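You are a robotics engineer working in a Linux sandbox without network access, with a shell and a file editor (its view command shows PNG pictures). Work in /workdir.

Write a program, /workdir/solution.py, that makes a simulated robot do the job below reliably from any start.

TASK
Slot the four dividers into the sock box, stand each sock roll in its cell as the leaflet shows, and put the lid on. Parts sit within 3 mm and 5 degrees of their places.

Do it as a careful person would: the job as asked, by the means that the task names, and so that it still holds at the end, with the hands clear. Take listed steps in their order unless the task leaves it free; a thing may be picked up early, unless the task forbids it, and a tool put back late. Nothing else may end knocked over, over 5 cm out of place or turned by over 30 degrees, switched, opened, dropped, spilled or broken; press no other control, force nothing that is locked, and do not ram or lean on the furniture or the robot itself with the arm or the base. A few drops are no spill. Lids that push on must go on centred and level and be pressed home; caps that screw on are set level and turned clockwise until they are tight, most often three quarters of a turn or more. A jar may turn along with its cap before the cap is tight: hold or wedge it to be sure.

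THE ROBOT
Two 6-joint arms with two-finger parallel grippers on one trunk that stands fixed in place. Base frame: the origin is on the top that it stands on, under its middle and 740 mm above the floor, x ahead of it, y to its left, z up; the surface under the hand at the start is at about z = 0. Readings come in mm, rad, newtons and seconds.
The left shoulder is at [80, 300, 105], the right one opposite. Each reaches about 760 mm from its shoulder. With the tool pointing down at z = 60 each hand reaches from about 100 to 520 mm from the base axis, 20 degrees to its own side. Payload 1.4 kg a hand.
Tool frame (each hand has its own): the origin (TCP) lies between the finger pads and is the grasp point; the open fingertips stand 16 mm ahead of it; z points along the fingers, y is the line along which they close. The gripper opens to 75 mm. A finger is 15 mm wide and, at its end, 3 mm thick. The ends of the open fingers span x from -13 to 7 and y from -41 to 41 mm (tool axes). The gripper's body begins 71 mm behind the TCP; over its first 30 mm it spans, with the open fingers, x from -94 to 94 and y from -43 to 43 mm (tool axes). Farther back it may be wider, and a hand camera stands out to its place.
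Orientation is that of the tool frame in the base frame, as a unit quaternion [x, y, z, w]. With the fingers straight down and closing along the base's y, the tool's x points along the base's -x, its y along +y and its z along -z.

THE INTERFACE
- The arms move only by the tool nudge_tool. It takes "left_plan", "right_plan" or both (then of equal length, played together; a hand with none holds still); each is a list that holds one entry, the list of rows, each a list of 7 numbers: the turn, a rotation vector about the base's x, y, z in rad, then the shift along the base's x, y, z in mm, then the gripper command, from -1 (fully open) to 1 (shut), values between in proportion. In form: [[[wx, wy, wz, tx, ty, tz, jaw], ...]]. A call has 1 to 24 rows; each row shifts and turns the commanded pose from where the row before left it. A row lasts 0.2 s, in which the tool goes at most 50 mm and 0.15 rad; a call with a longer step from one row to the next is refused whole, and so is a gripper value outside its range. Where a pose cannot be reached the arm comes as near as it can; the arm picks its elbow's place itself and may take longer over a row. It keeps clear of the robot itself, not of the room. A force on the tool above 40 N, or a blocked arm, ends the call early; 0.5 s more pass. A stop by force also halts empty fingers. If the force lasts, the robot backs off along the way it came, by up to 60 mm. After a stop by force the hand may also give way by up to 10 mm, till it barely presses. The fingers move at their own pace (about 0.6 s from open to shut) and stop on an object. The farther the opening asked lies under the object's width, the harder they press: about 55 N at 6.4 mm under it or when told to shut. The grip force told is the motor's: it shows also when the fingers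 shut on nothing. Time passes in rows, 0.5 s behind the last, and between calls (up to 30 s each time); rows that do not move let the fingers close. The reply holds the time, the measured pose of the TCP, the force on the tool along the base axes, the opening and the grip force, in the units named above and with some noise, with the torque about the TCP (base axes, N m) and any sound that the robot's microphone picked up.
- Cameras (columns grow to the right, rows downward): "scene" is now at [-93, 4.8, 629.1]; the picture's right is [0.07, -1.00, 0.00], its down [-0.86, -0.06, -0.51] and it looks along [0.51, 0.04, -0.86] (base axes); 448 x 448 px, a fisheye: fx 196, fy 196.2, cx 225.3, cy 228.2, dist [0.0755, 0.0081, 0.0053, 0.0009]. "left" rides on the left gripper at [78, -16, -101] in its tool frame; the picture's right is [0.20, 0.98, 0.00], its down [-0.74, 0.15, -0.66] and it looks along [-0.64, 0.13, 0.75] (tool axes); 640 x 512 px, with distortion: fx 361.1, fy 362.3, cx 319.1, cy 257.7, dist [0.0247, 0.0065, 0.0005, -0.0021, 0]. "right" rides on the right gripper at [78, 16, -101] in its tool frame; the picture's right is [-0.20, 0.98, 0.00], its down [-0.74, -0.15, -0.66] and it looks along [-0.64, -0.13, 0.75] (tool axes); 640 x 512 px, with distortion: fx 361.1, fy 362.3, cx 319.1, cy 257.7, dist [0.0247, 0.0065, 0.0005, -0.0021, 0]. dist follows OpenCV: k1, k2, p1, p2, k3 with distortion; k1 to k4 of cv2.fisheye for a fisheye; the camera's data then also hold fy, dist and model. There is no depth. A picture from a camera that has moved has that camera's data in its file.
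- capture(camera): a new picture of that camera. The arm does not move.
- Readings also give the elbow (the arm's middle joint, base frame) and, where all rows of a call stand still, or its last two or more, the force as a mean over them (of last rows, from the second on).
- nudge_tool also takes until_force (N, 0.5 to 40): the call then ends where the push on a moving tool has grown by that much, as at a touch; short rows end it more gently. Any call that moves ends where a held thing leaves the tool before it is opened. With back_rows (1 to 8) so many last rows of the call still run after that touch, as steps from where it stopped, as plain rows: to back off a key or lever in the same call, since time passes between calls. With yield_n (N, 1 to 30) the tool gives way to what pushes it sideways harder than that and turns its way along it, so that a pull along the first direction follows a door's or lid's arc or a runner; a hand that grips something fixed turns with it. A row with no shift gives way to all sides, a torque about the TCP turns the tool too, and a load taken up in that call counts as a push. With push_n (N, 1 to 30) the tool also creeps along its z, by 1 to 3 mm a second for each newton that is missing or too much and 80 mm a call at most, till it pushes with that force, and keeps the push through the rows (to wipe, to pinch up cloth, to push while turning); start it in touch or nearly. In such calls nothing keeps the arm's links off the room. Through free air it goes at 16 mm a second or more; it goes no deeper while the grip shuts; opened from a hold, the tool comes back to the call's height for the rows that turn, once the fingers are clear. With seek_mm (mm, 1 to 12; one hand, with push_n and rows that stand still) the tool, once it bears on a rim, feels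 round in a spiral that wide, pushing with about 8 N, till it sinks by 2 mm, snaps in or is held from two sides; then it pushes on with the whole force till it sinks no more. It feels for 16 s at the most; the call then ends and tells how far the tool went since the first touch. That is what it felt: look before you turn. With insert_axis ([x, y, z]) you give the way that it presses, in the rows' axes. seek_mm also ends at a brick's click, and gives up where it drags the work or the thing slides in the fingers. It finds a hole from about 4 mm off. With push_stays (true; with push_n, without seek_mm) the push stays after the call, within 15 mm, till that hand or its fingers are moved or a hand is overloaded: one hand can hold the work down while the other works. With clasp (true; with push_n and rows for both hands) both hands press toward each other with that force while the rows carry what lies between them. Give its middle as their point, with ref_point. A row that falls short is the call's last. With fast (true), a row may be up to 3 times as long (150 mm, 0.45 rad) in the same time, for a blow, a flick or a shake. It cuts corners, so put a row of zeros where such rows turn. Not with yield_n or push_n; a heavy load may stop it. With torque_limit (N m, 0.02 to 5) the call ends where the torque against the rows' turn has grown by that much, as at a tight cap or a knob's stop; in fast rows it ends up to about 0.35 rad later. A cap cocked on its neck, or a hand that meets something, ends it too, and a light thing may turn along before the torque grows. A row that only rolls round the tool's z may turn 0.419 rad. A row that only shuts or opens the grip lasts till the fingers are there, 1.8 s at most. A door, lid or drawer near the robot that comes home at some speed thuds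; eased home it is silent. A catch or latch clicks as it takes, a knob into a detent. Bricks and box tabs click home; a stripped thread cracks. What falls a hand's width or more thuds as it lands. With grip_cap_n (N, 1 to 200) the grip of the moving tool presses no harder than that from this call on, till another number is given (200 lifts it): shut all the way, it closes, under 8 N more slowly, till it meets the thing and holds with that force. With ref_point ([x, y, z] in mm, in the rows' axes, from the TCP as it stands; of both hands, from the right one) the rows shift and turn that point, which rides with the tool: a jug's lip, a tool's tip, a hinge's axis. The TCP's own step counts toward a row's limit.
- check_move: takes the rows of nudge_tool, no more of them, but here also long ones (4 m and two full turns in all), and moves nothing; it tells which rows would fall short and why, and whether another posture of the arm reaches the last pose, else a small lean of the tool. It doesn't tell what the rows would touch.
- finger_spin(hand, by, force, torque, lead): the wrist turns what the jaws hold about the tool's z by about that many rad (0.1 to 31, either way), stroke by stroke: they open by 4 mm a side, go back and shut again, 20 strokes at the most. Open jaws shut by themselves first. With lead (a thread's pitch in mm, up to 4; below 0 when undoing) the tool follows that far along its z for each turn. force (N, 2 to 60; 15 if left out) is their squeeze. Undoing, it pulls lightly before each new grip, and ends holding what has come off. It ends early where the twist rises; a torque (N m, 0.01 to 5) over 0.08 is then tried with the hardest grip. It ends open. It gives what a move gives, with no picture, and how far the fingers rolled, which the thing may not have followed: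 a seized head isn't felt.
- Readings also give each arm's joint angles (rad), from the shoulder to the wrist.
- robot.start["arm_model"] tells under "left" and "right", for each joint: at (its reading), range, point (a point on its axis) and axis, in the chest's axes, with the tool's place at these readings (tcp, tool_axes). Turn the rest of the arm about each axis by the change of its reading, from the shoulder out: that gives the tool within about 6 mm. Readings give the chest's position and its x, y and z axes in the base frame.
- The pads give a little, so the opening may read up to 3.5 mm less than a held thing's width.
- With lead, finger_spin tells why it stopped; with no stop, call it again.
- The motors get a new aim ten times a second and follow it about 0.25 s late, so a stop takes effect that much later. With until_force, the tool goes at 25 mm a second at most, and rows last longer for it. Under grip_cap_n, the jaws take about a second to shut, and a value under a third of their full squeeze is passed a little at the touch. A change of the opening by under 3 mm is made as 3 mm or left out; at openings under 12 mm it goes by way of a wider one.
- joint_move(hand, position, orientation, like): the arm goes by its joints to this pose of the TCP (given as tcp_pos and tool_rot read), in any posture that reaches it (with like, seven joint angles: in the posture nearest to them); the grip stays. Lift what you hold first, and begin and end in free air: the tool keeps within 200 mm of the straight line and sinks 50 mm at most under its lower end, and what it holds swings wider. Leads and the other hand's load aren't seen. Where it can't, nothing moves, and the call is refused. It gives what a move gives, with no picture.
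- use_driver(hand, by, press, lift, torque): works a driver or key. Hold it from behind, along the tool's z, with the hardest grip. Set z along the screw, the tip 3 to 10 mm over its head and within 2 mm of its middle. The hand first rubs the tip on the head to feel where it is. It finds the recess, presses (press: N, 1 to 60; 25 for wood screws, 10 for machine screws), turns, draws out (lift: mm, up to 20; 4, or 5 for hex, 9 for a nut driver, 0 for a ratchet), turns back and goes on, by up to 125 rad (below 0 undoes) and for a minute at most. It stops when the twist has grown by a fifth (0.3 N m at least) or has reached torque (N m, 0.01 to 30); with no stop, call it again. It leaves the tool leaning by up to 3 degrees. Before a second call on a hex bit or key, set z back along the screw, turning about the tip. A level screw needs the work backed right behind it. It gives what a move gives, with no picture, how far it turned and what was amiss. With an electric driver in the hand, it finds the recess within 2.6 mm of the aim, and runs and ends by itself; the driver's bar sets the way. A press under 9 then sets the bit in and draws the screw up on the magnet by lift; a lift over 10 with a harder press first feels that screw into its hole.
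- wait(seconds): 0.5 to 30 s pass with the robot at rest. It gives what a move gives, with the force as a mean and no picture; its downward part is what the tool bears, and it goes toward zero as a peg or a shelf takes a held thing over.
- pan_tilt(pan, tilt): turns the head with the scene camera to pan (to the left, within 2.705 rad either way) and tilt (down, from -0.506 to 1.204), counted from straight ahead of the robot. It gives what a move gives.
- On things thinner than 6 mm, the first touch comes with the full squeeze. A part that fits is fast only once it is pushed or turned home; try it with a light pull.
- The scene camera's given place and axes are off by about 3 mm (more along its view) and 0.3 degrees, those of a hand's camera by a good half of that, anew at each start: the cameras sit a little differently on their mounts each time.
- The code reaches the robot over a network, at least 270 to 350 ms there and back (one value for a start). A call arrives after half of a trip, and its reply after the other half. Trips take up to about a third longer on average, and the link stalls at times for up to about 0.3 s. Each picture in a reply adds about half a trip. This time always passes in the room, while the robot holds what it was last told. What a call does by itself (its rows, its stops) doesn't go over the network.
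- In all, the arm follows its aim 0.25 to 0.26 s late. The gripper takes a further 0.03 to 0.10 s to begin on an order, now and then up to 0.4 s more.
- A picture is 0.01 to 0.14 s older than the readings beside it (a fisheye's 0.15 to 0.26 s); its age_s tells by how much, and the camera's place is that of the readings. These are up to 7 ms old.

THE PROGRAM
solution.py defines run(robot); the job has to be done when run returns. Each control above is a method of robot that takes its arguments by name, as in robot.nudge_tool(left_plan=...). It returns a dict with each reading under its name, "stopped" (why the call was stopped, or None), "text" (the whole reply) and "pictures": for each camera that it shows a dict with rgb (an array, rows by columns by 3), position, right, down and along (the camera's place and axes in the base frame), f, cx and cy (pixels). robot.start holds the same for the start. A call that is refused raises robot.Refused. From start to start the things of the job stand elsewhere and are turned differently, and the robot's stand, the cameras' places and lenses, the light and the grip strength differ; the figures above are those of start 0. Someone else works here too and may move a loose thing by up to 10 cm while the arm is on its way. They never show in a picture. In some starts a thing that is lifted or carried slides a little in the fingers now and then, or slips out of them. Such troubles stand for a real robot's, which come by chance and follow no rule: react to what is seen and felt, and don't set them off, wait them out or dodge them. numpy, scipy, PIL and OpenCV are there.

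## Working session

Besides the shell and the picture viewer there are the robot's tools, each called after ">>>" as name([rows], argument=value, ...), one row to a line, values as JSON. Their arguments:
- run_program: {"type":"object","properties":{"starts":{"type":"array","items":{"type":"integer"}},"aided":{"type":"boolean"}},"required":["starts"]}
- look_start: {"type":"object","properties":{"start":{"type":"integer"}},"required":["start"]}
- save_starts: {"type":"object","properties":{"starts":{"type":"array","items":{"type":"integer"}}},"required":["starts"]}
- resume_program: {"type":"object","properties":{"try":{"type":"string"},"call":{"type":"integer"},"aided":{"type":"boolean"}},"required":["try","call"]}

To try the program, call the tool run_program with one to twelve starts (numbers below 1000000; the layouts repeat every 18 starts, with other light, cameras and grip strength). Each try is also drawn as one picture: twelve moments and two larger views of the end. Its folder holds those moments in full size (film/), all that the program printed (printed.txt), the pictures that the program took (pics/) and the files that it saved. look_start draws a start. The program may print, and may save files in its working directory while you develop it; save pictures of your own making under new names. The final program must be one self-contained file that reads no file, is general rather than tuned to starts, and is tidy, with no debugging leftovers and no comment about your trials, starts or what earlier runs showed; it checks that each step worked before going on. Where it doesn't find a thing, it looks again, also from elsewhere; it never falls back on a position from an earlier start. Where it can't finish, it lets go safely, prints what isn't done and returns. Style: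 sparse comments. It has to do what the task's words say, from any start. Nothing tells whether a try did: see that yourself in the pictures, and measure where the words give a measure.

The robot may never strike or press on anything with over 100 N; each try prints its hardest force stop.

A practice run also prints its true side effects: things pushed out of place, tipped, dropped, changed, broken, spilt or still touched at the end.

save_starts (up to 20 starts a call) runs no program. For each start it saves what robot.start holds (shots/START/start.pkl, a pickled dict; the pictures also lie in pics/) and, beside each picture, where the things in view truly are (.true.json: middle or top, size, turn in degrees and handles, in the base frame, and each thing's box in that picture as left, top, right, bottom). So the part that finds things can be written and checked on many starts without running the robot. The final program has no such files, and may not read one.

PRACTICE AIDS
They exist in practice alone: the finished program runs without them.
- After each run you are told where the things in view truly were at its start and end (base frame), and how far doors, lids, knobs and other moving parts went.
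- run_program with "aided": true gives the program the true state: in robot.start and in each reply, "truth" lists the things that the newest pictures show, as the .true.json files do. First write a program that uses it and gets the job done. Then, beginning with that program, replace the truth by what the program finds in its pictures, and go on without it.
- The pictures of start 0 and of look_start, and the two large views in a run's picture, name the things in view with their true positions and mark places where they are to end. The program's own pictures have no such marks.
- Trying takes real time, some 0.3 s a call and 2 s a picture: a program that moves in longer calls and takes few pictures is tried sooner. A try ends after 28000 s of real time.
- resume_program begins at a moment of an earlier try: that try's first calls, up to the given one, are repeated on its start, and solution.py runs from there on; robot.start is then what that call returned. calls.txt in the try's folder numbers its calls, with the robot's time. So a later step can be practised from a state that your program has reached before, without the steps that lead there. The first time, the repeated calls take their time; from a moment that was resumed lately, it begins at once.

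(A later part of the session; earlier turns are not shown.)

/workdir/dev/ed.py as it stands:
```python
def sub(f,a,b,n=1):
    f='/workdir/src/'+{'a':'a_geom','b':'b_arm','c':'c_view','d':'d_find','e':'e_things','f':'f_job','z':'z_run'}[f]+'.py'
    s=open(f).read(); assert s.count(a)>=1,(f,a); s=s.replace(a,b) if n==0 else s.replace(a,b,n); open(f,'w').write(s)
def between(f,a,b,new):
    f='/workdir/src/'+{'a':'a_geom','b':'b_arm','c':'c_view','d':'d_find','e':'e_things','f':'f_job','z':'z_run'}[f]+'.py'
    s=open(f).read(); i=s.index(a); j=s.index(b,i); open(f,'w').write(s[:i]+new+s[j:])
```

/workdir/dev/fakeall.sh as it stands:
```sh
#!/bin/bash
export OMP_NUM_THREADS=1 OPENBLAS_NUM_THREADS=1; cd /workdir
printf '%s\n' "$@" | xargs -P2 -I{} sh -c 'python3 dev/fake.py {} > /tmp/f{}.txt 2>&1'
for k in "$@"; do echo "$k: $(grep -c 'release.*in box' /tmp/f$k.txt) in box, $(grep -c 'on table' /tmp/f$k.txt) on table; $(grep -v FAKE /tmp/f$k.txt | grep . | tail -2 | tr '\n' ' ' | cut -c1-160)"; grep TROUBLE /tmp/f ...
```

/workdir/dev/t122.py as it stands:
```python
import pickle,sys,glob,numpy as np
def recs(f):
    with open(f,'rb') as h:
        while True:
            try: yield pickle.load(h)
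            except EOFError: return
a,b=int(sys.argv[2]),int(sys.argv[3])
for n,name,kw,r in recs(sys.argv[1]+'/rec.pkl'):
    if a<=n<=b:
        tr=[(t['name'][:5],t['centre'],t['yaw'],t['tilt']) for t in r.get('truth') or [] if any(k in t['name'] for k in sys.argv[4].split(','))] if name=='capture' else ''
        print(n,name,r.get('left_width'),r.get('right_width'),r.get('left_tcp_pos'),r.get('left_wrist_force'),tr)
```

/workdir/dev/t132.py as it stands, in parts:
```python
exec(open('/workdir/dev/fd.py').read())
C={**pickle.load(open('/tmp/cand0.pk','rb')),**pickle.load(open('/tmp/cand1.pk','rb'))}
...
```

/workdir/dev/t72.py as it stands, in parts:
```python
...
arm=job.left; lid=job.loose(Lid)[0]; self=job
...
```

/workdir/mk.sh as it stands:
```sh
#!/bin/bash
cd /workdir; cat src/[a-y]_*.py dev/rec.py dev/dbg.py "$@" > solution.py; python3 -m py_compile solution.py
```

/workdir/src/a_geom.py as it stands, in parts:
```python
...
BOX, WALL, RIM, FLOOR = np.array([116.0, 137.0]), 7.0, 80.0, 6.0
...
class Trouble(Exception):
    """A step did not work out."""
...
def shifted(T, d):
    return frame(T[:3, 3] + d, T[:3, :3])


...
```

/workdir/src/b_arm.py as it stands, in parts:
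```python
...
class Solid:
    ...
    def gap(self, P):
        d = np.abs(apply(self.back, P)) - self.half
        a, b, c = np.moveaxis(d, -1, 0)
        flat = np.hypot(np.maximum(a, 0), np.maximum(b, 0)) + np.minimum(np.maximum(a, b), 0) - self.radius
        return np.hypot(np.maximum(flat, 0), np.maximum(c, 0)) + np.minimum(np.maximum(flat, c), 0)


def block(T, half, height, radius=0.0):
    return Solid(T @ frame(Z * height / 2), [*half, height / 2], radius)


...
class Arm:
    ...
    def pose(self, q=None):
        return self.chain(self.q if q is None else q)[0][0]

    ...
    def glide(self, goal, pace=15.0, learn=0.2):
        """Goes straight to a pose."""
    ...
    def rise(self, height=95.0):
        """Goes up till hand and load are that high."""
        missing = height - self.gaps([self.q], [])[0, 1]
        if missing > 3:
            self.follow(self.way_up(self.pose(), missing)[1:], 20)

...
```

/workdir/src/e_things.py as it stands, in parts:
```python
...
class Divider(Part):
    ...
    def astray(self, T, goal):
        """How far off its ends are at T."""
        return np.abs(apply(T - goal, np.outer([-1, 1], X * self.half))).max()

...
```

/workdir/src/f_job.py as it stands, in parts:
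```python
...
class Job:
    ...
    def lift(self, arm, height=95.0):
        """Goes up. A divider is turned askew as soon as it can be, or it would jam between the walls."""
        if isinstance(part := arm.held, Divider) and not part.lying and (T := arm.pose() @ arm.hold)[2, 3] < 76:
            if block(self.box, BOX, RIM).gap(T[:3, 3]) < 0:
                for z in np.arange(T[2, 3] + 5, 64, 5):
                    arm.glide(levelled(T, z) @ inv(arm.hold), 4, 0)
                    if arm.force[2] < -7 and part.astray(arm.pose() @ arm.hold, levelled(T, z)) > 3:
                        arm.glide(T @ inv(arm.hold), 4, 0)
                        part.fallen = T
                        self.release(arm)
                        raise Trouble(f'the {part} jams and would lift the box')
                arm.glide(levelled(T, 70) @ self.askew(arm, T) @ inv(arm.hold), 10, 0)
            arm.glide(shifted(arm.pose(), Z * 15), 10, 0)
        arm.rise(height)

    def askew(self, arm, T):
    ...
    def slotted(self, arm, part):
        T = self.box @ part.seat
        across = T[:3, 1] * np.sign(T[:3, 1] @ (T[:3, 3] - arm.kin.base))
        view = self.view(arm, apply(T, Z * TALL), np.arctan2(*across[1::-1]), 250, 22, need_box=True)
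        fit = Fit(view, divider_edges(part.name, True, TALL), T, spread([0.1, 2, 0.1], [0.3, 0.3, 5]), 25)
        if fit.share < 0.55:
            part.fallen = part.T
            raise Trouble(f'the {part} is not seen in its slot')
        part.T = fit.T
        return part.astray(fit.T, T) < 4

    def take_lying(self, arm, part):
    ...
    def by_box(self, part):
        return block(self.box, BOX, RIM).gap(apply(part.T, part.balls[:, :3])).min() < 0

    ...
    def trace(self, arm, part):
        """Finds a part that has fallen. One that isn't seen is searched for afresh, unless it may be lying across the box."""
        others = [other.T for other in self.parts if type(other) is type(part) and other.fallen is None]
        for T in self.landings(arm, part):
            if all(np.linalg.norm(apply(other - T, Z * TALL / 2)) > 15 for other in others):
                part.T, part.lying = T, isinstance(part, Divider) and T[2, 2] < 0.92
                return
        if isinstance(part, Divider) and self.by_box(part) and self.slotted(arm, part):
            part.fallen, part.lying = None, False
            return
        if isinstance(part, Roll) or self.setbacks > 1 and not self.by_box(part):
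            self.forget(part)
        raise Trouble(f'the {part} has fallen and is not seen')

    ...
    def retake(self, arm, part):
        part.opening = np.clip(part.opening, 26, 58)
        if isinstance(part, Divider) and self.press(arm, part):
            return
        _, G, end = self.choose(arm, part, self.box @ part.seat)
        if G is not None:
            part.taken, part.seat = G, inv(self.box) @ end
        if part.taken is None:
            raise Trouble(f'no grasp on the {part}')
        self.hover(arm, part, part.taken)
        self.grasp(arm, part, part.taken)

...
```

>>> run_program(starts=[188,189,191,192,193,194,195,196,197,198], aided=true)

```text
start 188: the program ran to its end; ended at 743 s after 329 calls; force stops 0; side effects: none; picture: runs/057_start188/film.png
truly, at the start (base frame, mm): long divider middle [338.0, 477.0, 24.0], turned -84.0 degrees; short divider middle [194.0, 490.0, 32.0], turned -90.0 degrees; long divider middle [296.0, 490.0, 32.0], turned -90.0 degrees; short divider middle [228.0, 490.0, 32.0], turned -90.0 degrees; black sock roll middle [336.0, -89.0, 32.0], turned 112.0 degrees; grey sock roll middle [95.0, -78.0, 32.0], turned 36.0 degrees; white sock roll middle [442.0, -179.0, 32.0], turned -41.0 degrees; blue sock roll middle [357.0, -320.0, 32.0], turned -75.0 degrees; green sock roll middle [345.0, -240.0, 32.0], turned 34.0 degrees; teal sock roll middle [515.0, 141.0, 32.0], turned 160.0 degrees; red sock roll middle [515.0, -17.0, 32.0], turned -106.0 degrees; yellow sock roll middle [306.0, -9.0, 32.0], turned -104.0 degrees; pink sock roll middle [143.0, 84.0, 32.0], turned 154.0 degrees; sock box lid middle [550.0, 552.0, 18.0], turned 140.0 degrees; sock box middle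 [325.0, 180.0, 40.0], turned -90.0 degrees; leaflet middle [675.0, 129.0, 133.0], turned -91.0 degrees
truly, at the end (base frame, mm): long divider middle [289.0, 181.0, 30.0], turned 90.0 degrees; short divider middle [327.0, 225.0, 30.0], turned 179.0 degrees; long divider middle [363.0, 180.0, 30.0], turned 90.0 degrees; short divider middle [326.0, 136.0, 30.0], turned 180.0 degrees; black sock roll middle [336.0, -89.0, 32.0], turned 112.0 degrees; grey sock roll middle [95.0, -78.0, 32.0], turned 36.0 degrees; white sock roll middle [442.0, -179.0, 32.0], turned -41.0 degrees; blue sock roll middle [357.0, -320.0, 32.0], turned -75.0 degrees; green sock roll middle [345.0, -240.0, 32.0], turned 34.0 degrees; teal sock roll middle [515.0, 141.0, 32.0], turned 160.0 degrees; red sock roll middle [515.0, -17.0, 32.0], turned -106.0 degrees; yellow sock roll middle [306.0, -9.0, 32.0], turned -104.0 degrees; pink sock roll middle [143.0, 84.0, 32.0], turned 154.0 degrees; sock box lid middle [550.0, 552.0, 18.0], turned 140.0 degrees
Setback: forced drop
Setback: forced drop
checked 4 calls 329

start 189: the program ran to its end; ended at 828 s after 370 calls; force stops 0; side effects: none; picture: runs/057_start189/film.png
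truly, at the start (base frame, mm): long divider middle [157.0, 593.0, 24.0], turned -84.0 degrees; short divider middle [194.0, 590.0, 32.0], turned -90.0 degrees; long divider middle [296.0, 589.0, 32.0], turned -90.0 degrees; short divider middle [228.0, 590.0, 32.0], turned -90.0 degrees; black sock roll middle [338.0, -117.0, 32.0], turned 106.0 degrees; grey sock roll middle [256.0, -130.0, 32.0], turned -34.0 degrees; white sock roll middle [483.0, -50.0, 32.0], turned -110.0 degrees; blue sock roll middle [191.0, -43.0, 32.0], turned 16.0 degrees; green sock roll middle [391.0, -8.0, 32.0], turned -48.0 degrees; teal sock roll middle [347.0, 85.0, 32.0], turned 108.0 degrees; red sock roll middle [167.0, 89.0, 32.0], turned -54.0 degrees; yellow sock roll middle [370.0, -226.0, 32.0], turned 24.0 degrees; pink sock roll middle [504.0, 179.0, 32.0], turned -148.0 degrees; sock box lid middle [459.0, 595.0, 18.0], turned -83.0 degrees; sock box middle [325.0, 280.0, 40.0], turned -90.0 degrees; leaflet middle [675.0, 159.0, 133.0], turned -88.0 degrees
truly, at the end (base frame, mm): long divider middle [288.0, 280.0, 30.0], turned -90.0 degrees; short divider middle [325.0, 236.0, 30.0], turned 180.0 degrees; long divider middle [362.0, 280.0, 30.0], turned -90.0 degrees; short divider middle [325.0, 324.0, 30.0], turned 0.0 degrees; black sock roll middle [338.0, -117.0, 32.0], turned 106.0 degrees; grey sock roll middle [256.0, -130.0, 32.0], turned -34.0 degrees; white sock roll middle [483.0, -50.0, 32.0], turned -110.0 degrees; blue sock roll middle [191.0, -43.0, 32.0], turned 16.0 degrees; green sock roll middle [391.0, -8.0, 32.0], turned -48.0 degrees; teal sock roll middle [347.0, 85.0, 32.0], turned 108.0 degrees; red sock roll middle [167.0, 89.0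, 32.0], turned -54.0 degrees; yellow sock roll middle [370.0, -226.0, 32.0], turned 24.0 degrees; pink sock roll middle [504.0, 179.0, 32.0], turned -148.0 degrees; sock box lid middle [459.0, 595.0, 18.0], turned -83.0 degrees
Setback: forced drop
Setback: forced drop
checked 4 calls 370

start 191: the program ran to its end; ended at 768 s after 335 calls; force stops 1, the hardest at 43 N; side effects: none; picture: runs/057_start191/film.png
truly, at the start (base frame, mm): long divider middle [346.0, 539.0, 24.0], turned -84.0 degrees; short divider middle [194.0, 540.0, 32.0], turned -90.0 degrees; long divider middle [296.0, 540.0, 32.0], turned -90.0 degrees; short divider middle [228.0, 540.0, 32.0], turned -90.0 degrees; black sock roll middle [185.0, 2.0, 32.0], turned 30.0 degrees; grey sock roll middle [143.0, 143.0, 32.0], turned 52.0 degrees; white sock roll middle [492.0, 205.0, 32.0], turned 101.0 degrees; blue sock roll middle [276.0, 24.0, 32.0], turned -54.0 degrees; green sock roll middle [426.0, -205.0, 32.0], turned 54.0 degrees; teal sock roll middle [264.0, -136.0, 32.0], turned 127.0 degrees; red sock roll middle [127.0, -218.0, 32.0], turned -57.0 degrees; yellow sock roll middle [86.0, -90.0, 32.0], turned -78.0 degrees; pink sock roll middle [425.0, -120.0, 32.0], turned 94.0 degrees; sock box lid middle [524.0, 545.0, 18.0], turned 85.0 degrees; sock box middle [325.0, 230.0, 40.0], turned -90.0 degrees; leaflet middle [659.0, 146.0, 133.0], turned -90.0 degrees
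truly, at the end (base frame, mm): long divider middle [288.0, 230.0, 30.0], turned 90.0 degrees; short divider middle [325.0, 186.0, 30.0], turned 180.0 degrees; long divider middle [362.0, 230.0, 30.0], turned 90.0 degrees; short divider middle [325.0, 274.0, 30.0], turned -180.0 degrees; black sock roll middle [185.0, 2.0, 32.0], turned 30.0 degrees; grey sock roll middle [143.0, 143.0, 32.0], turned 52.0 degrees; white sock roll middle [492.0, 205.0, 32.0], turned 101.0 degrees; blue sock roll middle [276.0, 24.0, 32.0], turned -54.0 degrees; green sock roll middle [426.0, -205.0, 32.0], turned 54.0 degrees; teal sock roll middle [264.0, -136.0, 32.0], turned 127.0 degrees; red sock roll middle [127.0, -218.0, 32.0], turned -57.0 degrees; yellow sock roll middle [86.0, -90.0, 32.0], turned -78.0 degrees; pink sock roll middle [425.0, -120.0, 32.0], turned 94.0 degrees; sock box lid middle [524.0, 545.0, 18.0], turned 85.0 degrees
Setback: forced drop
Setback: the long divider is not seen in its slot
Setback: the long divider is not seen in its slot
Setback: left arm stopped: stopped in row 5 (left hand): the force on the tool passed its limit at 43 N (the readings are from after the stop); the commanded pose is now the measured one
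Setback: left arm stopped: stopped in row 6 (left hand): the held thing left the tool; the commanded pose is now the measured one
Setback: forced drop
checked 4 calls 335

start 192: the program ran to its end; ended at 770 s after 352 calls; force stops 0; side effects: none; picture: runs/057_start192/film.png
truly, at the start (base frame, mm): long divider middle [262.0, 490.0, 32.0], turned -90.0 degrees; short divider middle [194.0, 490.0, 32.0], turned -90.0 degrees; long divider middle [157.0, 491.0, 24.0], turned -92.0 degrees; short divider middle [228.0, 490.0, 32.0], turned -90.0 degrees; black sock roll middle [293.0, -5.0, 32.0], turned 154.0 degrees; grey sock roll middle [362.0, -195.0, 32.0], turned -162.0 degrees; white sock roll middle [464.0, 2.0, 32.0], turned 94.0 degrees; blue sock roll middle [386.0, -300.0, 32.0], turned -34.0 degrees; green sock roll middle [521.0, -259.0, 32.0], turned -139.0 degrees; teal sock roll middle [246.0, -116.0, 32.0], turned 81.0 degrees; red sock roll middle [498.0, 267.0, 32.0], turned 111.0 degrees; yellow sock roll middle [329.0, -96.0, 32.0], turned -103.0 degrees; pink sock roll middle [494.0, -117.0, 32.0], turned -122.0 degrees; sock box lid middle [590.0, 507.0, 18.0], turned 84.0 degrees; sock box middle [325.0, 180.0, 40.0], turned -90.0 degrees; leaflet middle [674.0, 120.0, 133.0], turned -90.0 degrees
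truly, at the end (base frame, mm): long divider middle [289.0, 179.0, 30.0], turned 90.0 degrees; short divider middle [325.0, 135.0, 30.0], turned -180.0 degrees; long divider middle [363.0, 179.0, 30.0], turned 90.0 degrees; short divider middle [326.0, 223.0, 30.0], turned 0.0 degrees; black sock roll middle [293.0, -5.0, 32.0], turned 154.0 degrees; grey sock roll middle [362.0, -195.0, 32.0], turned -162.0 degrees; white sock roll middle [464.0, 2.0, 32.0], turned 94.0 degrees; blue sock roll middle [386.0, -300.0, 32.0], turned -34.0 degrees; green sock roll middle [521.0, -259.0, 32.0], turned -139.0 degrees; teal sock roll middle [246.0, -116.0, 32.0], turned 81.0 degrees; red sock roll middle [498.0, 267.0, 32.0], turned 111.0 degrees; yellow sock roll middle [329.0, -96.0, 32.0], turned -103.0 degrees; pink sock roll middle [494.0, -117.0, 32.0], turned -122.0 degrees; sock box lid middle [590.0, 507.0, 18.0], turned 84.0 degrees
Setback: forced drop
Setback: forced drop
checked 4 calls 352

start 193: the program ran to its end; ended at 579 s after 269 calls; force stops 0; side effects: none; picture: runs/057_start193/film.png
truly, at the start (base frame, mm): long divider middle [138.0, 542.0, 24.0], turned -95.0 degrees; short divider middle [194.0, 590.0, 32.0], turned -90.0 degrees; long divider middle [334.0, 623.0, 24.0], turned -84.0 degrees; short divider middle [228.0, 590.0, 32.0], turned -90.0 degrees; black sock roll middle [237.0, -58.0, 32.0], turned -150.0 degrees; grey sock roll middle [111.0, -71.0, 32.0], turned 86.0 degrees; white sock roll middle [446.0, 74.0, 32.0], turned -89.0 degrees; blue sock roll middle [360.0, -131.0, 32.0], turned 72.0 degrees; green sock roll middle [581.0, -108.0, 32.0], turned -8.0 degrees; teal sock roll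 middle [212.0, 85.0, 32.0], turned 91.0 degrees; red sock roll middle [492.0, 152.0, 32.0], turned 2.0 degrees; yellow sock roll middle [328.0, 50.0, 32.0], turned 86.0 degrees; pink sock roll middle [490.0, -241.0, 32.0], turned 104.0 degrees; sock box lid middle [578.0, 638.0, 18.0], turned -139.0 degrees; sock box middle [325.0, 280.0, 40.0], turned -90.0 degrees; leaflet middle [648.0, 196.0, 133.0], turned -91.0 degrees
truly, at the end (base frame, mm): long divider middle [362.0, 280.0, 30.0], turned 90.0 degrees; short divider middle [325.0, 236.0, 30.0], turned 180.0 degrees; long divider middle [288.0, 280.0, 30.0], turned -90.0 degrees; short divider middle [326.0, 324.0, 30.0], turned 180.0 degrees; black sock roll middle [237.0, -58.0, 32.0], turned -150.0 degrees; grey sock roll middle [111.0, -71.0, 32.0], turned 86.0 degrees; white sock roll middle [446.0, 74.0, 32.0], turned -89.0 degrees; blue sock roll middle [360.0, -131.0, 32.0], turned 72.0 degrees; green sock roll middle [581.0, -108.0, 32.0], turned -8.0 degrees; teal sock roll middle [212.0, 85.0, 32.0], turned 91.0 degrees; red sock roll middle [492.0, 152.0, 32.0], turned 2.0 degrees; yellow sock roll middle [328.0, 50.0, 32.0], turned 86.0 degrees; pink sock roll middle [490.0, -241.0, 32.0], turned 104.0 degrees; sock box lid middle [578.0, 638.0, 18.0], turned -139.0 degrees
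Setback: forced drop
Setback: forced drop
Setback: the short divider has fallen and is not seen
checked 4 calls 269

start 194: the program ran to its end; ended at 846 s after 361 calls; force stops 0; side effects: none; picture: runs/057_start194/film.png
truly, at the start (base frame, mm): long divider middle [262.0, 540.0, 32.0], turned -90.0 degrees; short divider middle [194.0, 540.0, 32.0], turned -90.0 degrees; long divider middle [304.0, 535.0, 32.0], turned -85.0 degrees; short divider middle [228.0, 540.0, 32.0], turned -90.0 degrees; black sock roll middle [76.0, -110.0, 32.0], turned -137.0 degrees; grey sock roll middle [108.0, 81.0, 32.0], turned 9.0 degrees; white sock roll middle [369.0, -121.0, 32.0], turned 33.0 degrees; blue sock roll middle [201.0, 4.0, 32.0], turned -144.0 degrees; green sock roll middle [487.0, -216.0, 32.0], turned -130.0 degrees; teal sock roll middle [387.0, -12.0, 32.0], turned -133.0 degrees; red sock roll middle [503.0, 192.0, 32.0], turned -5.0 degrees; yellow sock roll middle [204.0, -86.0, 32.0], turned -48.0 degrees; pink sock roll middle [482.0, 115.0, 32.0], turned 87.0 degrees; sock box lid middle [517.0, 628.0, 18.0], turned 34.0 degrees; sock box middle [325.0, 230.0, 40.0], turned -90.0 degrees; leaflet middle [660.0, 157.0, 133.0], turned -87.0 degrees
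truly, at the end (base frame, mm): long divider middle [362.0, 230.0, 30.0], turned 90.0 degrees; short divider middle [324.0, 187.0, 30.0], turned 179.0 degrees; long divider middle [288.0, 231.0, 30.0], turned 90.0 degrees; short divider middle [325.0, 274.0, 30.0], turned -1.0 degrees; black sock roll middle [76.0, -110.0, 32.0], turned -137.0 degrees; grey sock roll middle [108.0, 81.0, 32.0], turned 9.0 degrees; white sock roll middle [369.0, -121.0, 32.0], turned 33.0 degrees; blue sock roll middle [201.0, 4.0, 32.0], turned -144.0 degrees; green sock roll middle [487.0, -216.0, 32.0], turned -130.0 degrees; teal sock roll middle [387.0, -12.0, 32.0], turned -133.0 degrees; red sock roll middle [503.0, 192.0, 32.0], turned -5.0 degrees; yellow sock roll middle [204.0, -86.0, 32.0], turned -48.0 degrees; pink sock roll middle [482.0, 115.0, 32.0], turned 87.0 degrees; sock box lid middle [517.0, 628.0, 18.0], turned 34.0 degrees
Setback: forced drop
Setback: forced drop
Setback: the short divider is not seen in its slot
checked 4 calls 361

start 195: the program ran to its end; ended at 958 s after 428 calls; force stops 6, the hardest at 65 N; side effects: none; picture: runs/057_start195/film.png
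truly, at the start (base frame, mm): long divider middle [157.0, 405.0, 24.0], turned -86.0 degrees; short divider middle [194.0, 390.0, 32.0], turned -90.0 degrees; long divider middle [336.0, 369.0, 24.0], turned -91.0 degrees; short divider middle [228.0, 390.0, 32.0], turned -90.0 degrees; black sock roll middle [296.0, -205.0, 32.0], turned -151.0 degrees; grey sock roll middle [606.0, -298.0, 32.0], turned 142.0 degrees; white sock roll middle [316.0, -321.0, 32.0], turned 142.0 degrees; blue sock roll middle [460.0, -338.0, 32.0], turned 119.0 degrees; green sock roll middle [460.0, -131.0, 32.0], turned 101.0 degrees; teal sock roll middle [243.0, -108.0, 32.0], turned 99.0 degrees; red sock roll middle [503.0, 113.0, 32.0], turned 26.0 degrees; yellow sock roll middle [26.0, -136.0, 32.0], turned 26.0 degrees; pink sock roll middle [159.0, 70.0, 32.0], turned 161.0 degrees; sock box lid middle [527.0, 430.0, 18.0], turned 100.0 degrees; sock box middle [325.0, 80.0, 40.0], turned -90.0 degrees; leaflet middle [674.0, 20.0, 133.0], turned -90.0 degrees
truly, at the end (base frame, mm): long divider middle [288.0, 81.0, 30.0], turned 90.0 degrees; short divider middle [371.0, 229.0, 24.0], turned -176.0 degrees; long divider middle [362.0, 81.0, 30.0], turned 90.0 degrees; short divider middle [324.0, 37.0, 30.0], turned 180.0 degrees; black sock roll middle [296.0, -205.0, 32.0], turned -151.0 degrees; grey sock roll middle [606.0, -298.0, 32.0], turned 142.0 degrees; white sock roll middle [316.0, -321.0, 32.0], turned 142.0 degrees; blue sock roll middle [460.0, -338.0, 32.0], turned 119.0 degrees; green sock roll middle [460.0, -131.0, 32.0], turned 101.0 degrees; teal sock roll middle [243.0, -108.0, 32.0], turned 99.0 degrees; red sock roll middle [503.0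, 113.0, 32.0], turned 26.0 degrees; yellow sock roll middle [26.0, -136.0, 32.0], turned 26.0 degrees; pink sock roll middle [159.0, 70.0, 32.0], turned 161.0 degrees; sock box lid middle [527.0, 430.0, 18.0], turned 100.0 degrees
Setback: forced drop
Setback: forced drop
Setback: left arm stopped: stopped in row 4 (left hand): the force on the tool passed its limit at 59 N (the readings are from after the stop); the commanded pose is now the measured one
Setback: left arm stopped: stopped in row 3 (left hand): the force on the tool passed its limit at 54 N (the readings are from after the stop); the commanded pose is now the measured one
Setback: left arm stopped: stopped in row 5 (left hand): the force on the tool passed its limit at 65 N (the readings are from after the stop); the commanded pose is now the measured one
Setback: left arm stopped: stopped in row 4 (left hand): the force on the tool passed its limit at 62 N (the readings are from after the stop); the commanded pose is now the measured one
Setback: left arm cannot reach
Setback: left arm stopped: stopped in row 5 (left hand): the force on the tool passed its limit at 51 N (the readings are from after the stop); the commanded pose is now the measured one
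Setback: left arm stopped: stopped in row 4 (left hand): the force on the tool passed its limit at 54 N (the readings are from after the stop); the commanded pose is now the measured one
GIVEN UP 3
checked 3 calls 428

start 196: the program ran to its end; ended at 580 s after 263 calls; force stops 0; side effects: none; picture: runs/057_start196/film.png
truly, at the start (base frame, mm): long divider middle [532.0, 444.0, 32.0], turned -135.0 degrees; short divider middle [484.0, 492.0, 32.0], turned -135.0 degrees; long divider middle [613.0, 428.0, 24.0], turned -119.0 degrees; short divider middle [508.0, 468.0, 32.0], turned -135.0 degrees; black sock roll middle [108.0, 87.0, 32.0], turned -92.0 degrees; grey sock roll middle [-61.0, -71.0, 32.0], turned -18.0 degrees; white sock roll middle [288.0, -30.0, 32.0], turned 155.0 degrees; blue sock roll middle [364.0, -90.0, 32.0], turned -143.0 degrees; green sock roll middle [221.0, -79.0, 32.0], turned 65.0 degrees; teal sock roll middle [201.0, -198.0, 32.0], turned 18.0 degrees; red sock roll middle [565.0, 136.0, 32.0], turned -159.0 degrees; yellow sock roll middle [20.0, 169.0, 32.0], turned 74.0 degrees; pink sock roll middle [123.0, -160.0, 32.0], turned 179.0 degrees; sock box lid middle [783.0, 250.0, 18.0], turned -20.0 degrees; leaflet middle [498.0, -181.0, 133.0], turned -134.0 degrees; sock box middle [357.0, 180.0, 40.0], turned -135.0 degrees
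truly, at the end (base frame, mm): long divider middle [384.0, 155.0, 30.0], turned -135.0 degrees; short divider middle [390.0, 212.0, 30.0], turned 135.0 degrees; long divider middle [332.0, 207.0, 30.0], turned -135.0 degrees; short divider middle [327.0, 150.0, 30.0], turned 135.0 degrees; black sock roll middle [108.0, 87.0, 32.0], turned -92.0 degrees; grey sock roll middle [-61.0, -71.0, 32.0], turned -18.0 degrees; white sock roll middle [288.0, -30.0, 32.0], turned 155.0 degrees; blue sock roll middle [364.0, -90.0, 32.0], turned -143.0 degrees; green sock roll middle [221.0, -79.0, 32.0], turned 65.0 degrees; teal sock roll middle [201.0, -198.0, 32.0], turned 18.0 degrees; red sock roll middle [565.0, 136.0, 32.0], turned -159.0 degrees; yellow sock roll middle [20.0, 169.0, 32.0], turned 74.0 degrees; pink sock roll middle [123.0, -160.0, 32.0], turned 179.0 degrees; sock box lid middle [783.0, 250.0, 18.0], turned -20.0 degrees
Setback: forced drop
Setback: forced drop
checked 4 calls 263

start 197: the program ran to its end; ended at 539 s after 258 calls; force stops 0; side effects: none; picture: runs/057_start197/film.png
truly, at the start (base frame, mm): long divider middle [262.0, 580.0, 32.0], turned -90.0 degrees; short divider middle [194.0, 590.0, 32.0], turned -90.0 degrees; long divider middle [327.0, 594.0, 24.0], turned -91.0 degrees; short divider middle [228.0, 590.0, 32.0], turned -90.0 degrees; black sock roll middle [296.0, -39.0, 32.0], turned -79.0 degrees; grey sock roll middle [218.0, -90.0, 32.0], turned 119.0 degrees; white sock roll middle [502.0, 199.0, 32.0], turned -99.0 degrees; blue sock roll middle [370.0, -199.0, 32.0], turned -148.0 degrees; green sock roll middle [493.0, -82.0, 32.0], turned -79.0 degrees; teal sock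 roll middle [267.0, 93.0, 32.0], turned 153.0 degrees; red sock roll middle [385.0, 24.0, 32.0], turned -103.0 degrees; yellow sock roll middle [145.0, 239.0, 32.0], turned 23.0 degrees; pink sock roll middle [80.0, 97.0, 32.0], turned -115.0 degrees; sock box lid middle [490.0, 688.0, 18.0], turned -83.0 degrees; sock box middle [325.0, 280.0, 40.0], turned -90.0 degrees; leaflet middle [667.0, 194.0, 133.0], turned -92.0 degrees
truly, at the end (base frame, mm): long divider middle [362.0, 281.0, 30.0], turned -90.0 degrees; short divider middle [325.0, 236.0, 30.0], turned 180.0 degrees; long divider middle [288.0, 281.0, 30.0], turned -90.0 degrees; short divider middle [326.0, 325.0, 30.0], turned 180.0 degrees; black sock roll middle [296.0, -39.0, 32.0], turned -79.0 degrees; grey sock roll middle [218.0, -90.0, 32.0], turned 119.0 degrees; white sock roll middle [502.0, 199.0, 32.0], turned -99.0 degrees; blue sock roll middle [370.0, -199.0, 32.0], turned -148.0 degrees; green sock roll middle [493.0, -82.0, 32.0], turned -79.0 degrees; teal sock roll middle [267.0, 93.0, 32.0], turned 153.0 degrees; red sock roll middle [385.0, 24.0, 32.0], turned -103.0 degrees; yellow sock roll middle [145.0, 239.0, 32.0], turned 23.0 degrees; pink sock roll middle [80.0, 97.0, 32.0], turned -115.0 degrees; sock box lid middle [490.0, 688.0, 18.0], turned -83.0 degrees
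Setback: forced drop
Setback: forced drop
checked 4 calls 258

start 198: the program ran to its end; ended at 899 s after 376 calls; force stops 0; side effects: none; picture: runs/057_start198/film.png
truly, at the start (base frame, mm): long divider middle [343.0, 561.0, 24.0], turned -97.0 degrees; short divider middle [194.0, 590.0, 32.0], turned -90.0 degrees; long divider middle [308.0, 587.0, 32.0], turned -90.0 degrees; short divider middle [228.0, 590.0, 32.0], turned -90.0 degrees; black sock roll middle [381.0, -106.0, 32.0], turned 164.0 degrees; grey sock roll middle [108.0, -95.0, 32.0], turned -12.0 degrees; white sock roll middle [511.0, 271.0, 32.0], turned 48.0 degrees; blue sock roll middle [340.0, 82.0, 32.0], turned 107.0 degrees; green sock roll middle [481.0, 101.0, 32.0], turned -173.0 degrees; teal sock roll middle [128.0, 141.0, 32.0], turned 153.0 degrees; red sock roll middle [331.0, -13.0, 32.0], turned 38.0 degrees; yellow sock roll middle [529.0, -90.0, 32.0], turned 135.0 degrees; pink sock roll middle [442.0, -182.0, 32.0], turned -91.0 degrees; sock box lid middle [552.0, 682.0, 18.0], turned -12.0 degrees; sock box middle [325.0, 280.0, 40.0], turned -90.0 degrees; leaflet middle [670.0, 206.0, 133.0], turned -92.0 degrees
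truly, at the end (base frame, mm): long divider middle [288.0, 271.0, 30.0], turned -90.0 degrees; short divider middle [325.0, 227.0, 30.0], turned -179.0 degrees; long divider middle [362.0, 271.0, 30.0], turned 90.0 degrees; short divider middle [326.0, 315.0, 30.0], turned -180.0 degrees; black sock roll middle [381.0, -106.0, 32.0], turned 164.0 degrees; grey sock roll middle [108.0, -95.0, 32.0], turned -12.0 degrees; white sock roll middle [511.0, 271.0, 32.0], turned 48.0 degrees; blue sock roll middle [340.0, 82.0, 32.0], turned 107.0 degrees; green sock roll middle [481.0, 101.0, 32.0], turned -173.0 degrees; teal sock roll middle [128.0, 141.0, 32.0], turned 153.0 degrees; red sock roll middle [331.0, -13.0, 32.0], turned 38.0 degrees; yellow sock roll middle [529.0, -90.0, 32.0], turned 135.0 degrees; pink sock roll middle [442.0, -182.0, 32.0], turned -91.0 degrees; sock box lid middle [552.0, 682.0, 18.0], turned -12.0 degrees
Setback: forced drop
Setback: the long divider is not in the fingers
Setback: left arm cannot reach
Setback: forced drop
Setback: the short divider is not in the fingers
checked 4 calls 376
```

```bash
cd /workdir && grep -h "DROP\|TRACE\|TROUBLE" runs/057_start195/log.txt | sed 's/Trouble(.left arm stopped: stopped in row//; s/(left hand).*measured one.)//' | cut -c1-230 | tail -14; python3 dev/t122.py runs/057_start195 290 400 short | grep "capture" | sed 's/None None None None//' | cut -c1-130; grep -h "TROUBLE" runs/057_start191/log.txt | sed 's/Trouble(.left arm stopped: stopped in row//; s/(left hand).*measured one.)//' | cut -c1-200;  grep -h "TRACE" runs/057_start191/log.txt | cut -c1-230
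```

```text
TRACE 300 short divider from [339.3 140.5   0. ] -12 to [377.1 234.4  27.6] yaw 4.4 tilt 1.1 true [([371.0, 229.0, 24.0], -176.0, 0), ([324.0, 36.0, 30.0], 180.0, 0)] cpu 7.4
TROUBLE 310  4  attempt:1813/assemble:1779/retake:1762/grasp:1344/approach:1340/follow:370/send:347
TRACE 323 short divider from [376.6 234.3   3.6] 4 to [377.1 233.1  24.3] yaw 4.9 tilt 0.4 true [([371.0, 229.0, 24.0], -176.0, 0), ([324.0, 36.0, 30.0], 180.0, 0)] cpu 7.8
TROUBLE 333  3  attempt:1813/assemble:1779/retake:1762/grasp:1344/approach:1340/follow:370/send:347
TRACE 346 short divider from [377.2 233.1   0.3] 5 to [378.1 233.8  25.3] yaw 4.6 tilt 0.4 true [([371.0, 229.0, 24.0], -176.0, 0), ([324.0, 36.0, 30.0], 180.0, 0)] cpu 9.0
TROUBLE 353  5  attempt:1813/assemble:1779/retake:1762/grasp:1344/approach:1340/follow:370/send:347
TRACE 366 short divider from [378.  233.7   1.3] 5 to [378.2 233.2  24.5] yaw 4.7 tilt 0.1 true [([371.0, 229.0, 24.0], -176.0, 0), ([324.0, 37.0, 30.0], 180.0, 0)] cpu 9.9
TROUBLE 373  4  attempt:1813/assemble:1779/retake:1762/grasp:1344/approach:1340/follow:370/send:347
TRACE 386 short divider from [378.1 233.2   0.5] 5 to [375.2 233.6  27.2] yaw -175.4 tilt 0.7 true [([371.0, 229.0, 24.0], -176.0, 0), ([324.0, 37.0, 30.0], 180.0, 0)] cpu 9.6
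TROUBLE 386 Trouble('left arm cannot reach') attempt:1813/assemble:1779/retake:1761/hover:1316/way_up:418
TRACE 397 short divider from [374.9 233.6   3.2] -175 to [376.3 234.5  27.4] yaw 4.4 tilt 1.0 true [([371.0, 229.0, 24.0], -176.0, 0), ([324.0, 37.0, 30.0], 180.0, 0)] cpu 9.2
TROUBLE 401  5  attempt:1813/assemble:1779/retake:1762/grasp:1344/approach:1338/glide:382/follow:370/send:347
TRACE 414 short divider from [375.9 234.3   3.4] 4 to [378.6 233.   24.3] yaw 4.7 tilt 0.1 true [([371.0, 229.0, 24.0], -176.0, 0), ([324.0, 37.0, 30.0], 180.0, 0)] cpu 9.3
TROUBLE 422  4  attempt:1813/assemble:1779/retake:1762/grasp:1344/approach:1340/follow:370/send:347
295 capture  [('short', [371.0, 229.0, 24.0], -176.0, 0), ('short', [324.0, 36.0, 30.0], 180.0, 0)]
298 capture  [('short', [371.0, 229.0, 24.0], -176.0, 0), ('short', [324.0, 36.0, 30.0], 180.0, 0)]
300 capture  [('short', [371.0, 229.0, 24.0], -176.0, 0), ('short', [324.0, 36.0, 30.0], 180.0, 0)]
318 capture  [('short', [371.0, 229.0, 24.0], -176.0, 0), ('short', [324.0, 36.0, 30.0], 180.0, 0)]
321 capture  [('short', [371.0, 229.0, 24.0], -176.0, 0), ('short', [324.0, 36.0, 30.0], 180.0, 0)]
323 capture  [('short', [371.0, 229.0, 24.0], -176.0, 0), ('short', [324.0, 36.0, 30.0], 180.0, 0)]
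341 capture  [('short', [371.0, 229.0, 24.0], -176.0, 0), ('short', [324.0, 36.0, 30.0], 180.0, 0)]
344 capture  [('short', [371.0, 229.0, 24.0], -176.0, 0), ('short', [324.0, 36.0, 30.0], 180.0, 0)]
346 capture  [('short', [371.0, 229.0, 24.0], -176.0, 0), ('short', [324.0, 36.0, 30.0], 180.0, 0)]
361 capture  [('short', [371.0, 229.0, 24.0], -176.0, 0), ('short', [324.0, 37.0, 30.0], 180.0, 0)]
364 capture  [('short', [371.0, 229.0, 24.0], -176.0, 0), ('short', [324.0, 37.0, 30.0], 180.0, 0)]
366 capture  [('short', [371.0, 229.0, 24.0], -176.0, 0), ('short', [324.0, 37.0, 30.0], 180.0, 0)]
381 capture  [('short', [371.0, 229.0, 24.0], -176.0, 0), ('short', [324.0, 37.0, 30.0], 180.0, 0)]
384 capture  [('short', [371.0, 229.0, 24.0], -176.0, 0), ('short', [324.0, 37.0, 30.0], 180.0, 0)]
386 capture  [('short', [371.0, 229.0, 24.0], -176.0, 0), ('short', [324.0, 37.0, 30.0], 180.0, 0)]
392 capture  [('short', [371.0, 229.0, 24.0], -176.0, 0), ('short', [324.0, 37.0, 30.0], 180.0, 0)]
395 capture  [('short', [371.0, 229.0, 24.0], -176.0, 0), ('short', [324.0, 37.0, 30.0], 180.0, 0)]
397 capture  [('short', [371.0, 229.0, 24.0], -176.0, 0), ('short', [324.0, 37.0, 30.0], 180.0, 0)]
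TROUBLE 86 Trouble('forced drop') attempt:1813/assemble:1782/slot:1485/travel:1137/travel:449/follow:370
TROUBLE 99 Trouble('the long divider is not seen in its slot') attempt:1813/assemble:1775/trace:1739/g:1960/slotted:1526
TROUBLE 112 Trouble('the long divider is not seen in its slot') attempt:1813/assemble:1775/trace:1739/g:1960/slotted:1526
TROUBLE 135  5  attempt:1813/assemble:1782/slot:1480/lift:1373/glide:382/follow:370/send:347
TROUBLE 272  6  attempt:1813/assemble:1782/slot:1480/lift:1381/rise:424/follow:370/send:347
TROUBLE 303 Trouble('forced drop') attempt:1813/assemble:1782/slot:1485/travel:1137/travel:449/follow:370
TRACE 99 long divider from [296.4 240.4   0. ] -105 to [296.4 240.4  24. ] yaw -105.1 tilt 0.0 true [([299.0, 287.0, 76.0], 90.0, 22), ([362.0, 230.0, 30.0], 90.0, 0)] cpu 10.3
TRACE 112 long divider from [296.4 240.4   0. ] -105 to [296.4 240.4  24. ] yaw -105.1 tilt 0.0 true [([299.0, 287.0, 76.0], 90.0, 22), ([362.0, 230.0, 30.0], 90.0, 0)] cpu 9.3
TRACE 123 long divider from [296.4 240.4   0. ] -105 to [308.3 294.7  76.4] yaw -89.9 tilt 22.3 true [([299.0, 287.0, 76.0], 90.0, 22), ([362.0, 230.0, 30.0], 90.0, 0)] cpu 9.9
TRACE 290 short divider from [235.6 550.2   0. ] 91 to [235.  547.1  42.1] yaw 90.3 tilt 8.1 true [([326.0, 187.0, 30.0], -180.0, 0), ([229.0, 540.0, 41.0], -89.0, 5)] cpu 8.8
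TRACE 314 short divider from [334.6 283.2   0. ] -15 to [333.8 281.   29. ] yaw -0.5 tilt 2.5 true [([325.0, 187.0, 30.0], 180.0, 1), ([325.0, 274.0, 30.0], 180.0, 2)] cpu 8.5
```

```bash
cd /workdir && cat > /tmp/e.py <<'EOF'
import sys; sys.path.insert(0,'/workdir/dev')
from ed import *
sub('f', """        if part.taken is None:
            raise Trouble(f'no grasp on the {part}')
""", """        elif part.taken is None or np.linalg.norm((part.T - self.box @ part.seat)[:3, 3]) > 25:
            raise Trouble(f'no grasp on the {part}')
""")
sub('f', """        if isinstance(part := arm.held, Divider) and not part.lying and (T := arm.pose() @ arm.hold)[2, 3] < 76:
            if block(self.box, BOX, RIM).gap(T[:3, 3]) < 0:
                for z in np.arange(T[2, 3] + 5, 64, 5):
""", """        if isinstance(part := arm.held, Divider) and not part.lying:
            T = arm.pose() @ arm.hold
            foot = T[2, 3] + part.half * abs(T[2, 0])  # of the higher end
            if foot < 76 and block(self.box, BOX, RIM).gap(T[:3, 3]) < 0:
                for z in np.arange(foot + 5, 64, 5):
""")
sub('f', """            arm.glide(shifted(arm.pose(), Z * 15), 10, 0)
        arm.rise(height)
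""", """            if T[2, 3] < 76:
                arm.glide(shifted(arm.pose(), Z * 15), 10, 0)
        arm.rise(height)
""")
EOF
python3 /tmp/e.py; sed -n '/def lift/,/def askew/p;/def retake/,/def assemble/p' src/f_job.py; grep -h "TROUBLE" runs/057_start198/log.txt runs/057_start194/log.txt | cut -c1-200; grep -h "TRACE" runs/057_start198/log.txt | cut -c1-230
```

```text
    def lift(self, arm, height=95.0):
        """Goes up. A divider is turned askew as soon as it can be, or it would jam between the walls."""
        if isinstance(part := arm.held, Divider) and not part.lying:
            T = arm.pose() @ arm.hold
            foot = T[2, 3] + part.half * abs(T[2, 0])  # of the higher end
            if foot < 76 and block(self.box, BOX, RIM).gap(T[:3, 3]) < 0:
                for z in np.arange(foot + 5, 64, 5):
                    arm.glide(levelled(T, z) @ inv(arm.hold), 4, 0)
                    if arm.force[2] < -7 and part.astray(arm.pose() @ arm.hold, levelled(T, z)) > 3:
                        arm.glide(T @ inv(arm.hold), 4, 0)
                        part.fallen = T
                        self.release(arm)
                        raise Trouble(f'the {part} jams and would lift the box')
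                arm.glide(levelled(T, 70) @ self.askew(arm, T) @ inv(arm.hold), 10, 0)
            if T[2, 3] < 76:
                arm.glide(shifted(arm.pose(), Z * 15), 10, 0)
        arm.rise(height)

    def askew(self, arm, T):
    def retake(self, arm, part):
        part.opening = np.clip(part.opening, 26, 58)
        if isinstance(part, Divider) and self.press(arm, part):
            return
        _, G, end = self.choose(arm, part, self.box @ part.seat)
        if G is not None:
            part.taken, part.seat = G, inv(self.box) @ end
        elif part.taken is None or np.linalg.norm((part.T - self.box @ part.seat)[:3, 3]) > 25:
            raise Trouble(f'no grasp on the {part}')
        self.hover(arm, part, part.taken)
        self.grasp(arm, part, part.taken)

    def assemble(self, kind, name, place):
TROUBLE 87 Trouble('forced drop') attempt:1813/assemble:1782/slot:1485/travel:1137/travel:449/follow:370
TROUBLE 136 Trouble('the long divider is not in the fingers') attempt:1813/assemble:1777/stand_up:1585/take_lying:1552/close:1352
TROUBLE 183 Trouble('left arm cannot reach') attempt:1813/assemble:1777/stand_up:1587/hand_over:1575/glide:381
TROUBLE 307 Trouble('forced drop') attempt:1813/assemble:1782/slot:1494/glide:382/follow:370
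TROUBLE 343 Trouble('the short divider is not in the fingers') attempt:1813/assemble:1777/stand_up:1585/take_lying:1552/close:1352
TROUBLE 87 Trouble('forced drop') attempt:1813/assemble:1782/slot:1485/travel:1137/travel:449/follow:370
TROUBLE 253 Trouble('forced drop') attempt:1813/assemble:1782/slot:1482/show_end:1471/travel:1137/travel:449/follow:370
TROUBLE 266 Trouble('the short divider is not seen in its slot') attempt:1813/assemble:1775/trace:1739/g:1960/slotted:1526
TRACE 98 long divider from [298.  268.2   0. ] -107 to [261.2 220.2  61.1] yaw -125.9 tilt 70.3 true [([252.0, 225.0, 61.0], 54.0, 71), ([362.0, 281.0, 30.0], 90.0, 0)] cpu 9.8
TRACE 148 long divider from [253.5 214.6  41.2] 54 to [287.8 226.2  52.2] yaw -121.5 tilt 95.1 true [([277.0, 231.0, 53.0], 58.0, 91), ([362.0, 281.0, 30.0], 90.0, 0)] cpu 9.1
TRACE 318 short divider from [333.6 319.9   0. ] 0 to [333.5 295.3  52.9] yaw -0.3 tilt 85.7 true [([325.0, 237.0, 30.0], 180.0, 0), ([325.0, 324.0, 30.0], 179.0, 2)] cpu 8.1
TRACE 355 short divider from [334.8 318.8  50.3] -0 to [337.  311.3  33.4] yaw 0.7 tilt 4.0 true [([325.0, 225.0, 30.0], 180.0, 0), ([325.0, 313.0, 30.0], 180.0, 1)] cpu 8.4
```

```bash
cd /workdir && cat > /tmp/e.py <<'EOF'
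import sys; sys.path.insert(0,'/workdir/dev')
from ed import *
sub('f', """        if fit.share < 0.55:
            part.fallen = part.T
            raise Trouble(f'the {part} is not seen in its slot')
        part.T = fit.T
        return part.astray(fit.T, T) < 4
""", """        if seen := fit.share > 0.55:
            part.T = fit.T
        elif part.fallen is None:
            part.fallen = part.T
            raise Trouble(f'the {part} is not seen in its slot')
        return seen and part.astray(fit.T, T) < 4
""")
sub('f', """        if isinstance(part, Divider) and self.by_box(part) and self.slotted(arm, part):
            part.fallen, part.lying = None, False
            return
""", "")
sub('f', """unless it may be lying across the box.\"\"\"
""", """unless it may be lying across the box.\"\"\"
        if isinstance(part, Divider) and self.by_box(part) and self.slotted(arm, part):
            part.fallen, part.lying = None, False
            return
""")
EOF
python3 /tmp/e.py; sed -n '/def trace/,/def forget/p' src/f_job.py; echo "{}" > dev/opt.txt; ./mk.sh dev/r1.py; timeout 500 dev/fakeall.sh 7 16; echo "dict(resume='/workdir/runs/057_start198/dbg/trouble_307.pkl_', step=3, steps=[3])" > dev/opt.txt
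```

```text
    def trace(self, arm, part):
        """Finds a part that has fallen. One that isn't seen is searched for afresh, unless it may be lying across the box."""
        if isinstance(part, Divider) and self.by_box(part) and self.slotted(arm, part):
            part.fallen, part.lying = None, False
            return
        others = [other.T for other in self.parts if type(other) is type(part) and other.fallen is None]
        for T in self.landings(arm, part):
            if all(np.linalg.norm(apply(other - T, Z * TALL / 2)) > 15 for other in others):
                part.T, part.lying = T, isinstance(part, Divider) and T[2, 2] < 0.92
                return
        if isinstance(part, Roll) or self.setbacks > 1 and not self.by_box(part):
            self.forget(part)
        raise Trouble(f'the {part} has fallen and is not seen')

    def forget(self, part):
7: 14 in box, 1 on table; checked 14 calls 514 done 7 time 894 cpu 51 
16: 13 in box, 1 on table; checked 13 calls 845 done 16 time 1528 cpu 91 
TROUBLE 519 Trouble('the box lid is not where it was') attempt:1817/assemble:1775/pick_lid:1646/locate:1311
TROUBLE 565 Trouble('the box lid is not where it was') attempt:1817/assemble:1775/pick_lid:1646/locate:1311
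TROUBLE 611 Trouble('the box lid is not where it was') attempt:1817/assemble:1775/pick_lid:1646/locate:1311
TROUBLE 657 Trouble('the box lid is not where it was') attempt:1817/assemble:1775/pick_lid:1646/locate:1311
```

>>> resume_program(try="057_start198", call=307, aided=true)

```text
start 198: the program ran to its end; ended at 771 s after 15 calls; force stops 0; side effects: none; picture: runs/058_start198/film.png
truly, at the start (base frame, mm): long divider middle [343.0, 561.0, 24.0], turned -97.0 degrees; short divider middle [194.0, 590.0, 32.0], turned -90.0 degrees; long divider middle [308.0, 587.0, 32.0], turned -90.0 degrees; short divider middle [228.0, 590.0, 32.0], turned -90.0 degrees; black sock roll middle [381.0, -106.0, 32.0], turned 164.0 degrees; grey sock roll middle [108.0, -95.0, 32.0], turned -12.0 degrees; white sock roll middle [511.0, 271.0, 32.0], turned 48.0 degrees; blue sock roll middle [340.0, 82.0, 32.0], turned 107.0 degrees; green sock roll middle [481.0, 101.0, 32.0], turned -173.0 degrees; teal sock roll middle [128.0, 141.0, 32.0], turned 153.0 degrees; red sock roll middle [331.0, -13.0, 32.0], turned 38.0 degrees; yellow sock roll middle [529.0, -90.0, 32.0], turned 135.0 degrees; pink sock roll middle [442.0, -182.0, 32.0], turned -91.0 degrees; sock box lid middle [552.0, 682.0, 18.0], turned -12.0 degrees; sock box middle [325.0, 280.0, 40.0], turned -90.0 degrees; leaflet middle [670.0, 206.0, 133.0], turned -92.0 degrees
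truly, at the end (base frame, mm): long divider middle [288.0, 281.0, 30.0], turned -90.0 degrees; short divider middle [325.0, 237.0, 30.0], turned 180.0 degrees; long divider middle [362.0, 280.0, 30.0], turned 90.0 degrees; short divider middle [325.0, 324.0, 30.0], turned 179.0 degrees; black sock roll middle [381.0, -106.0, 32.0], turned 164.0 degrees; grey sock roll middle [108.0, -95.0, 32.0], turned -12.0 degrees; white sock roll middle [511.0, 271.0, 32.0], turned 48.0 degrees; blue sock roll middle [340.0, 82.0, 32.0], turned 107.0 degrees; green sock roll middle [481.0, 101.0, 32.0], turned -173.0 degrees; teal sock roll middle [128.0, 141.0, 32.0], turned 153.0 degrees; red sock roll middle [331.0, -13.0, 32.0], turned 38.0 degrees; yellow sock roll middle [529.0, -90.0, 32.0], turned 135.0 degrees; pink sock roll middle [442.0, -182.0, 32.0], turned -91.0 degrees; sock box lid middle [552.0, 682.0, 18.0], turned -12.0 degrees
checked 4 calls 15
```

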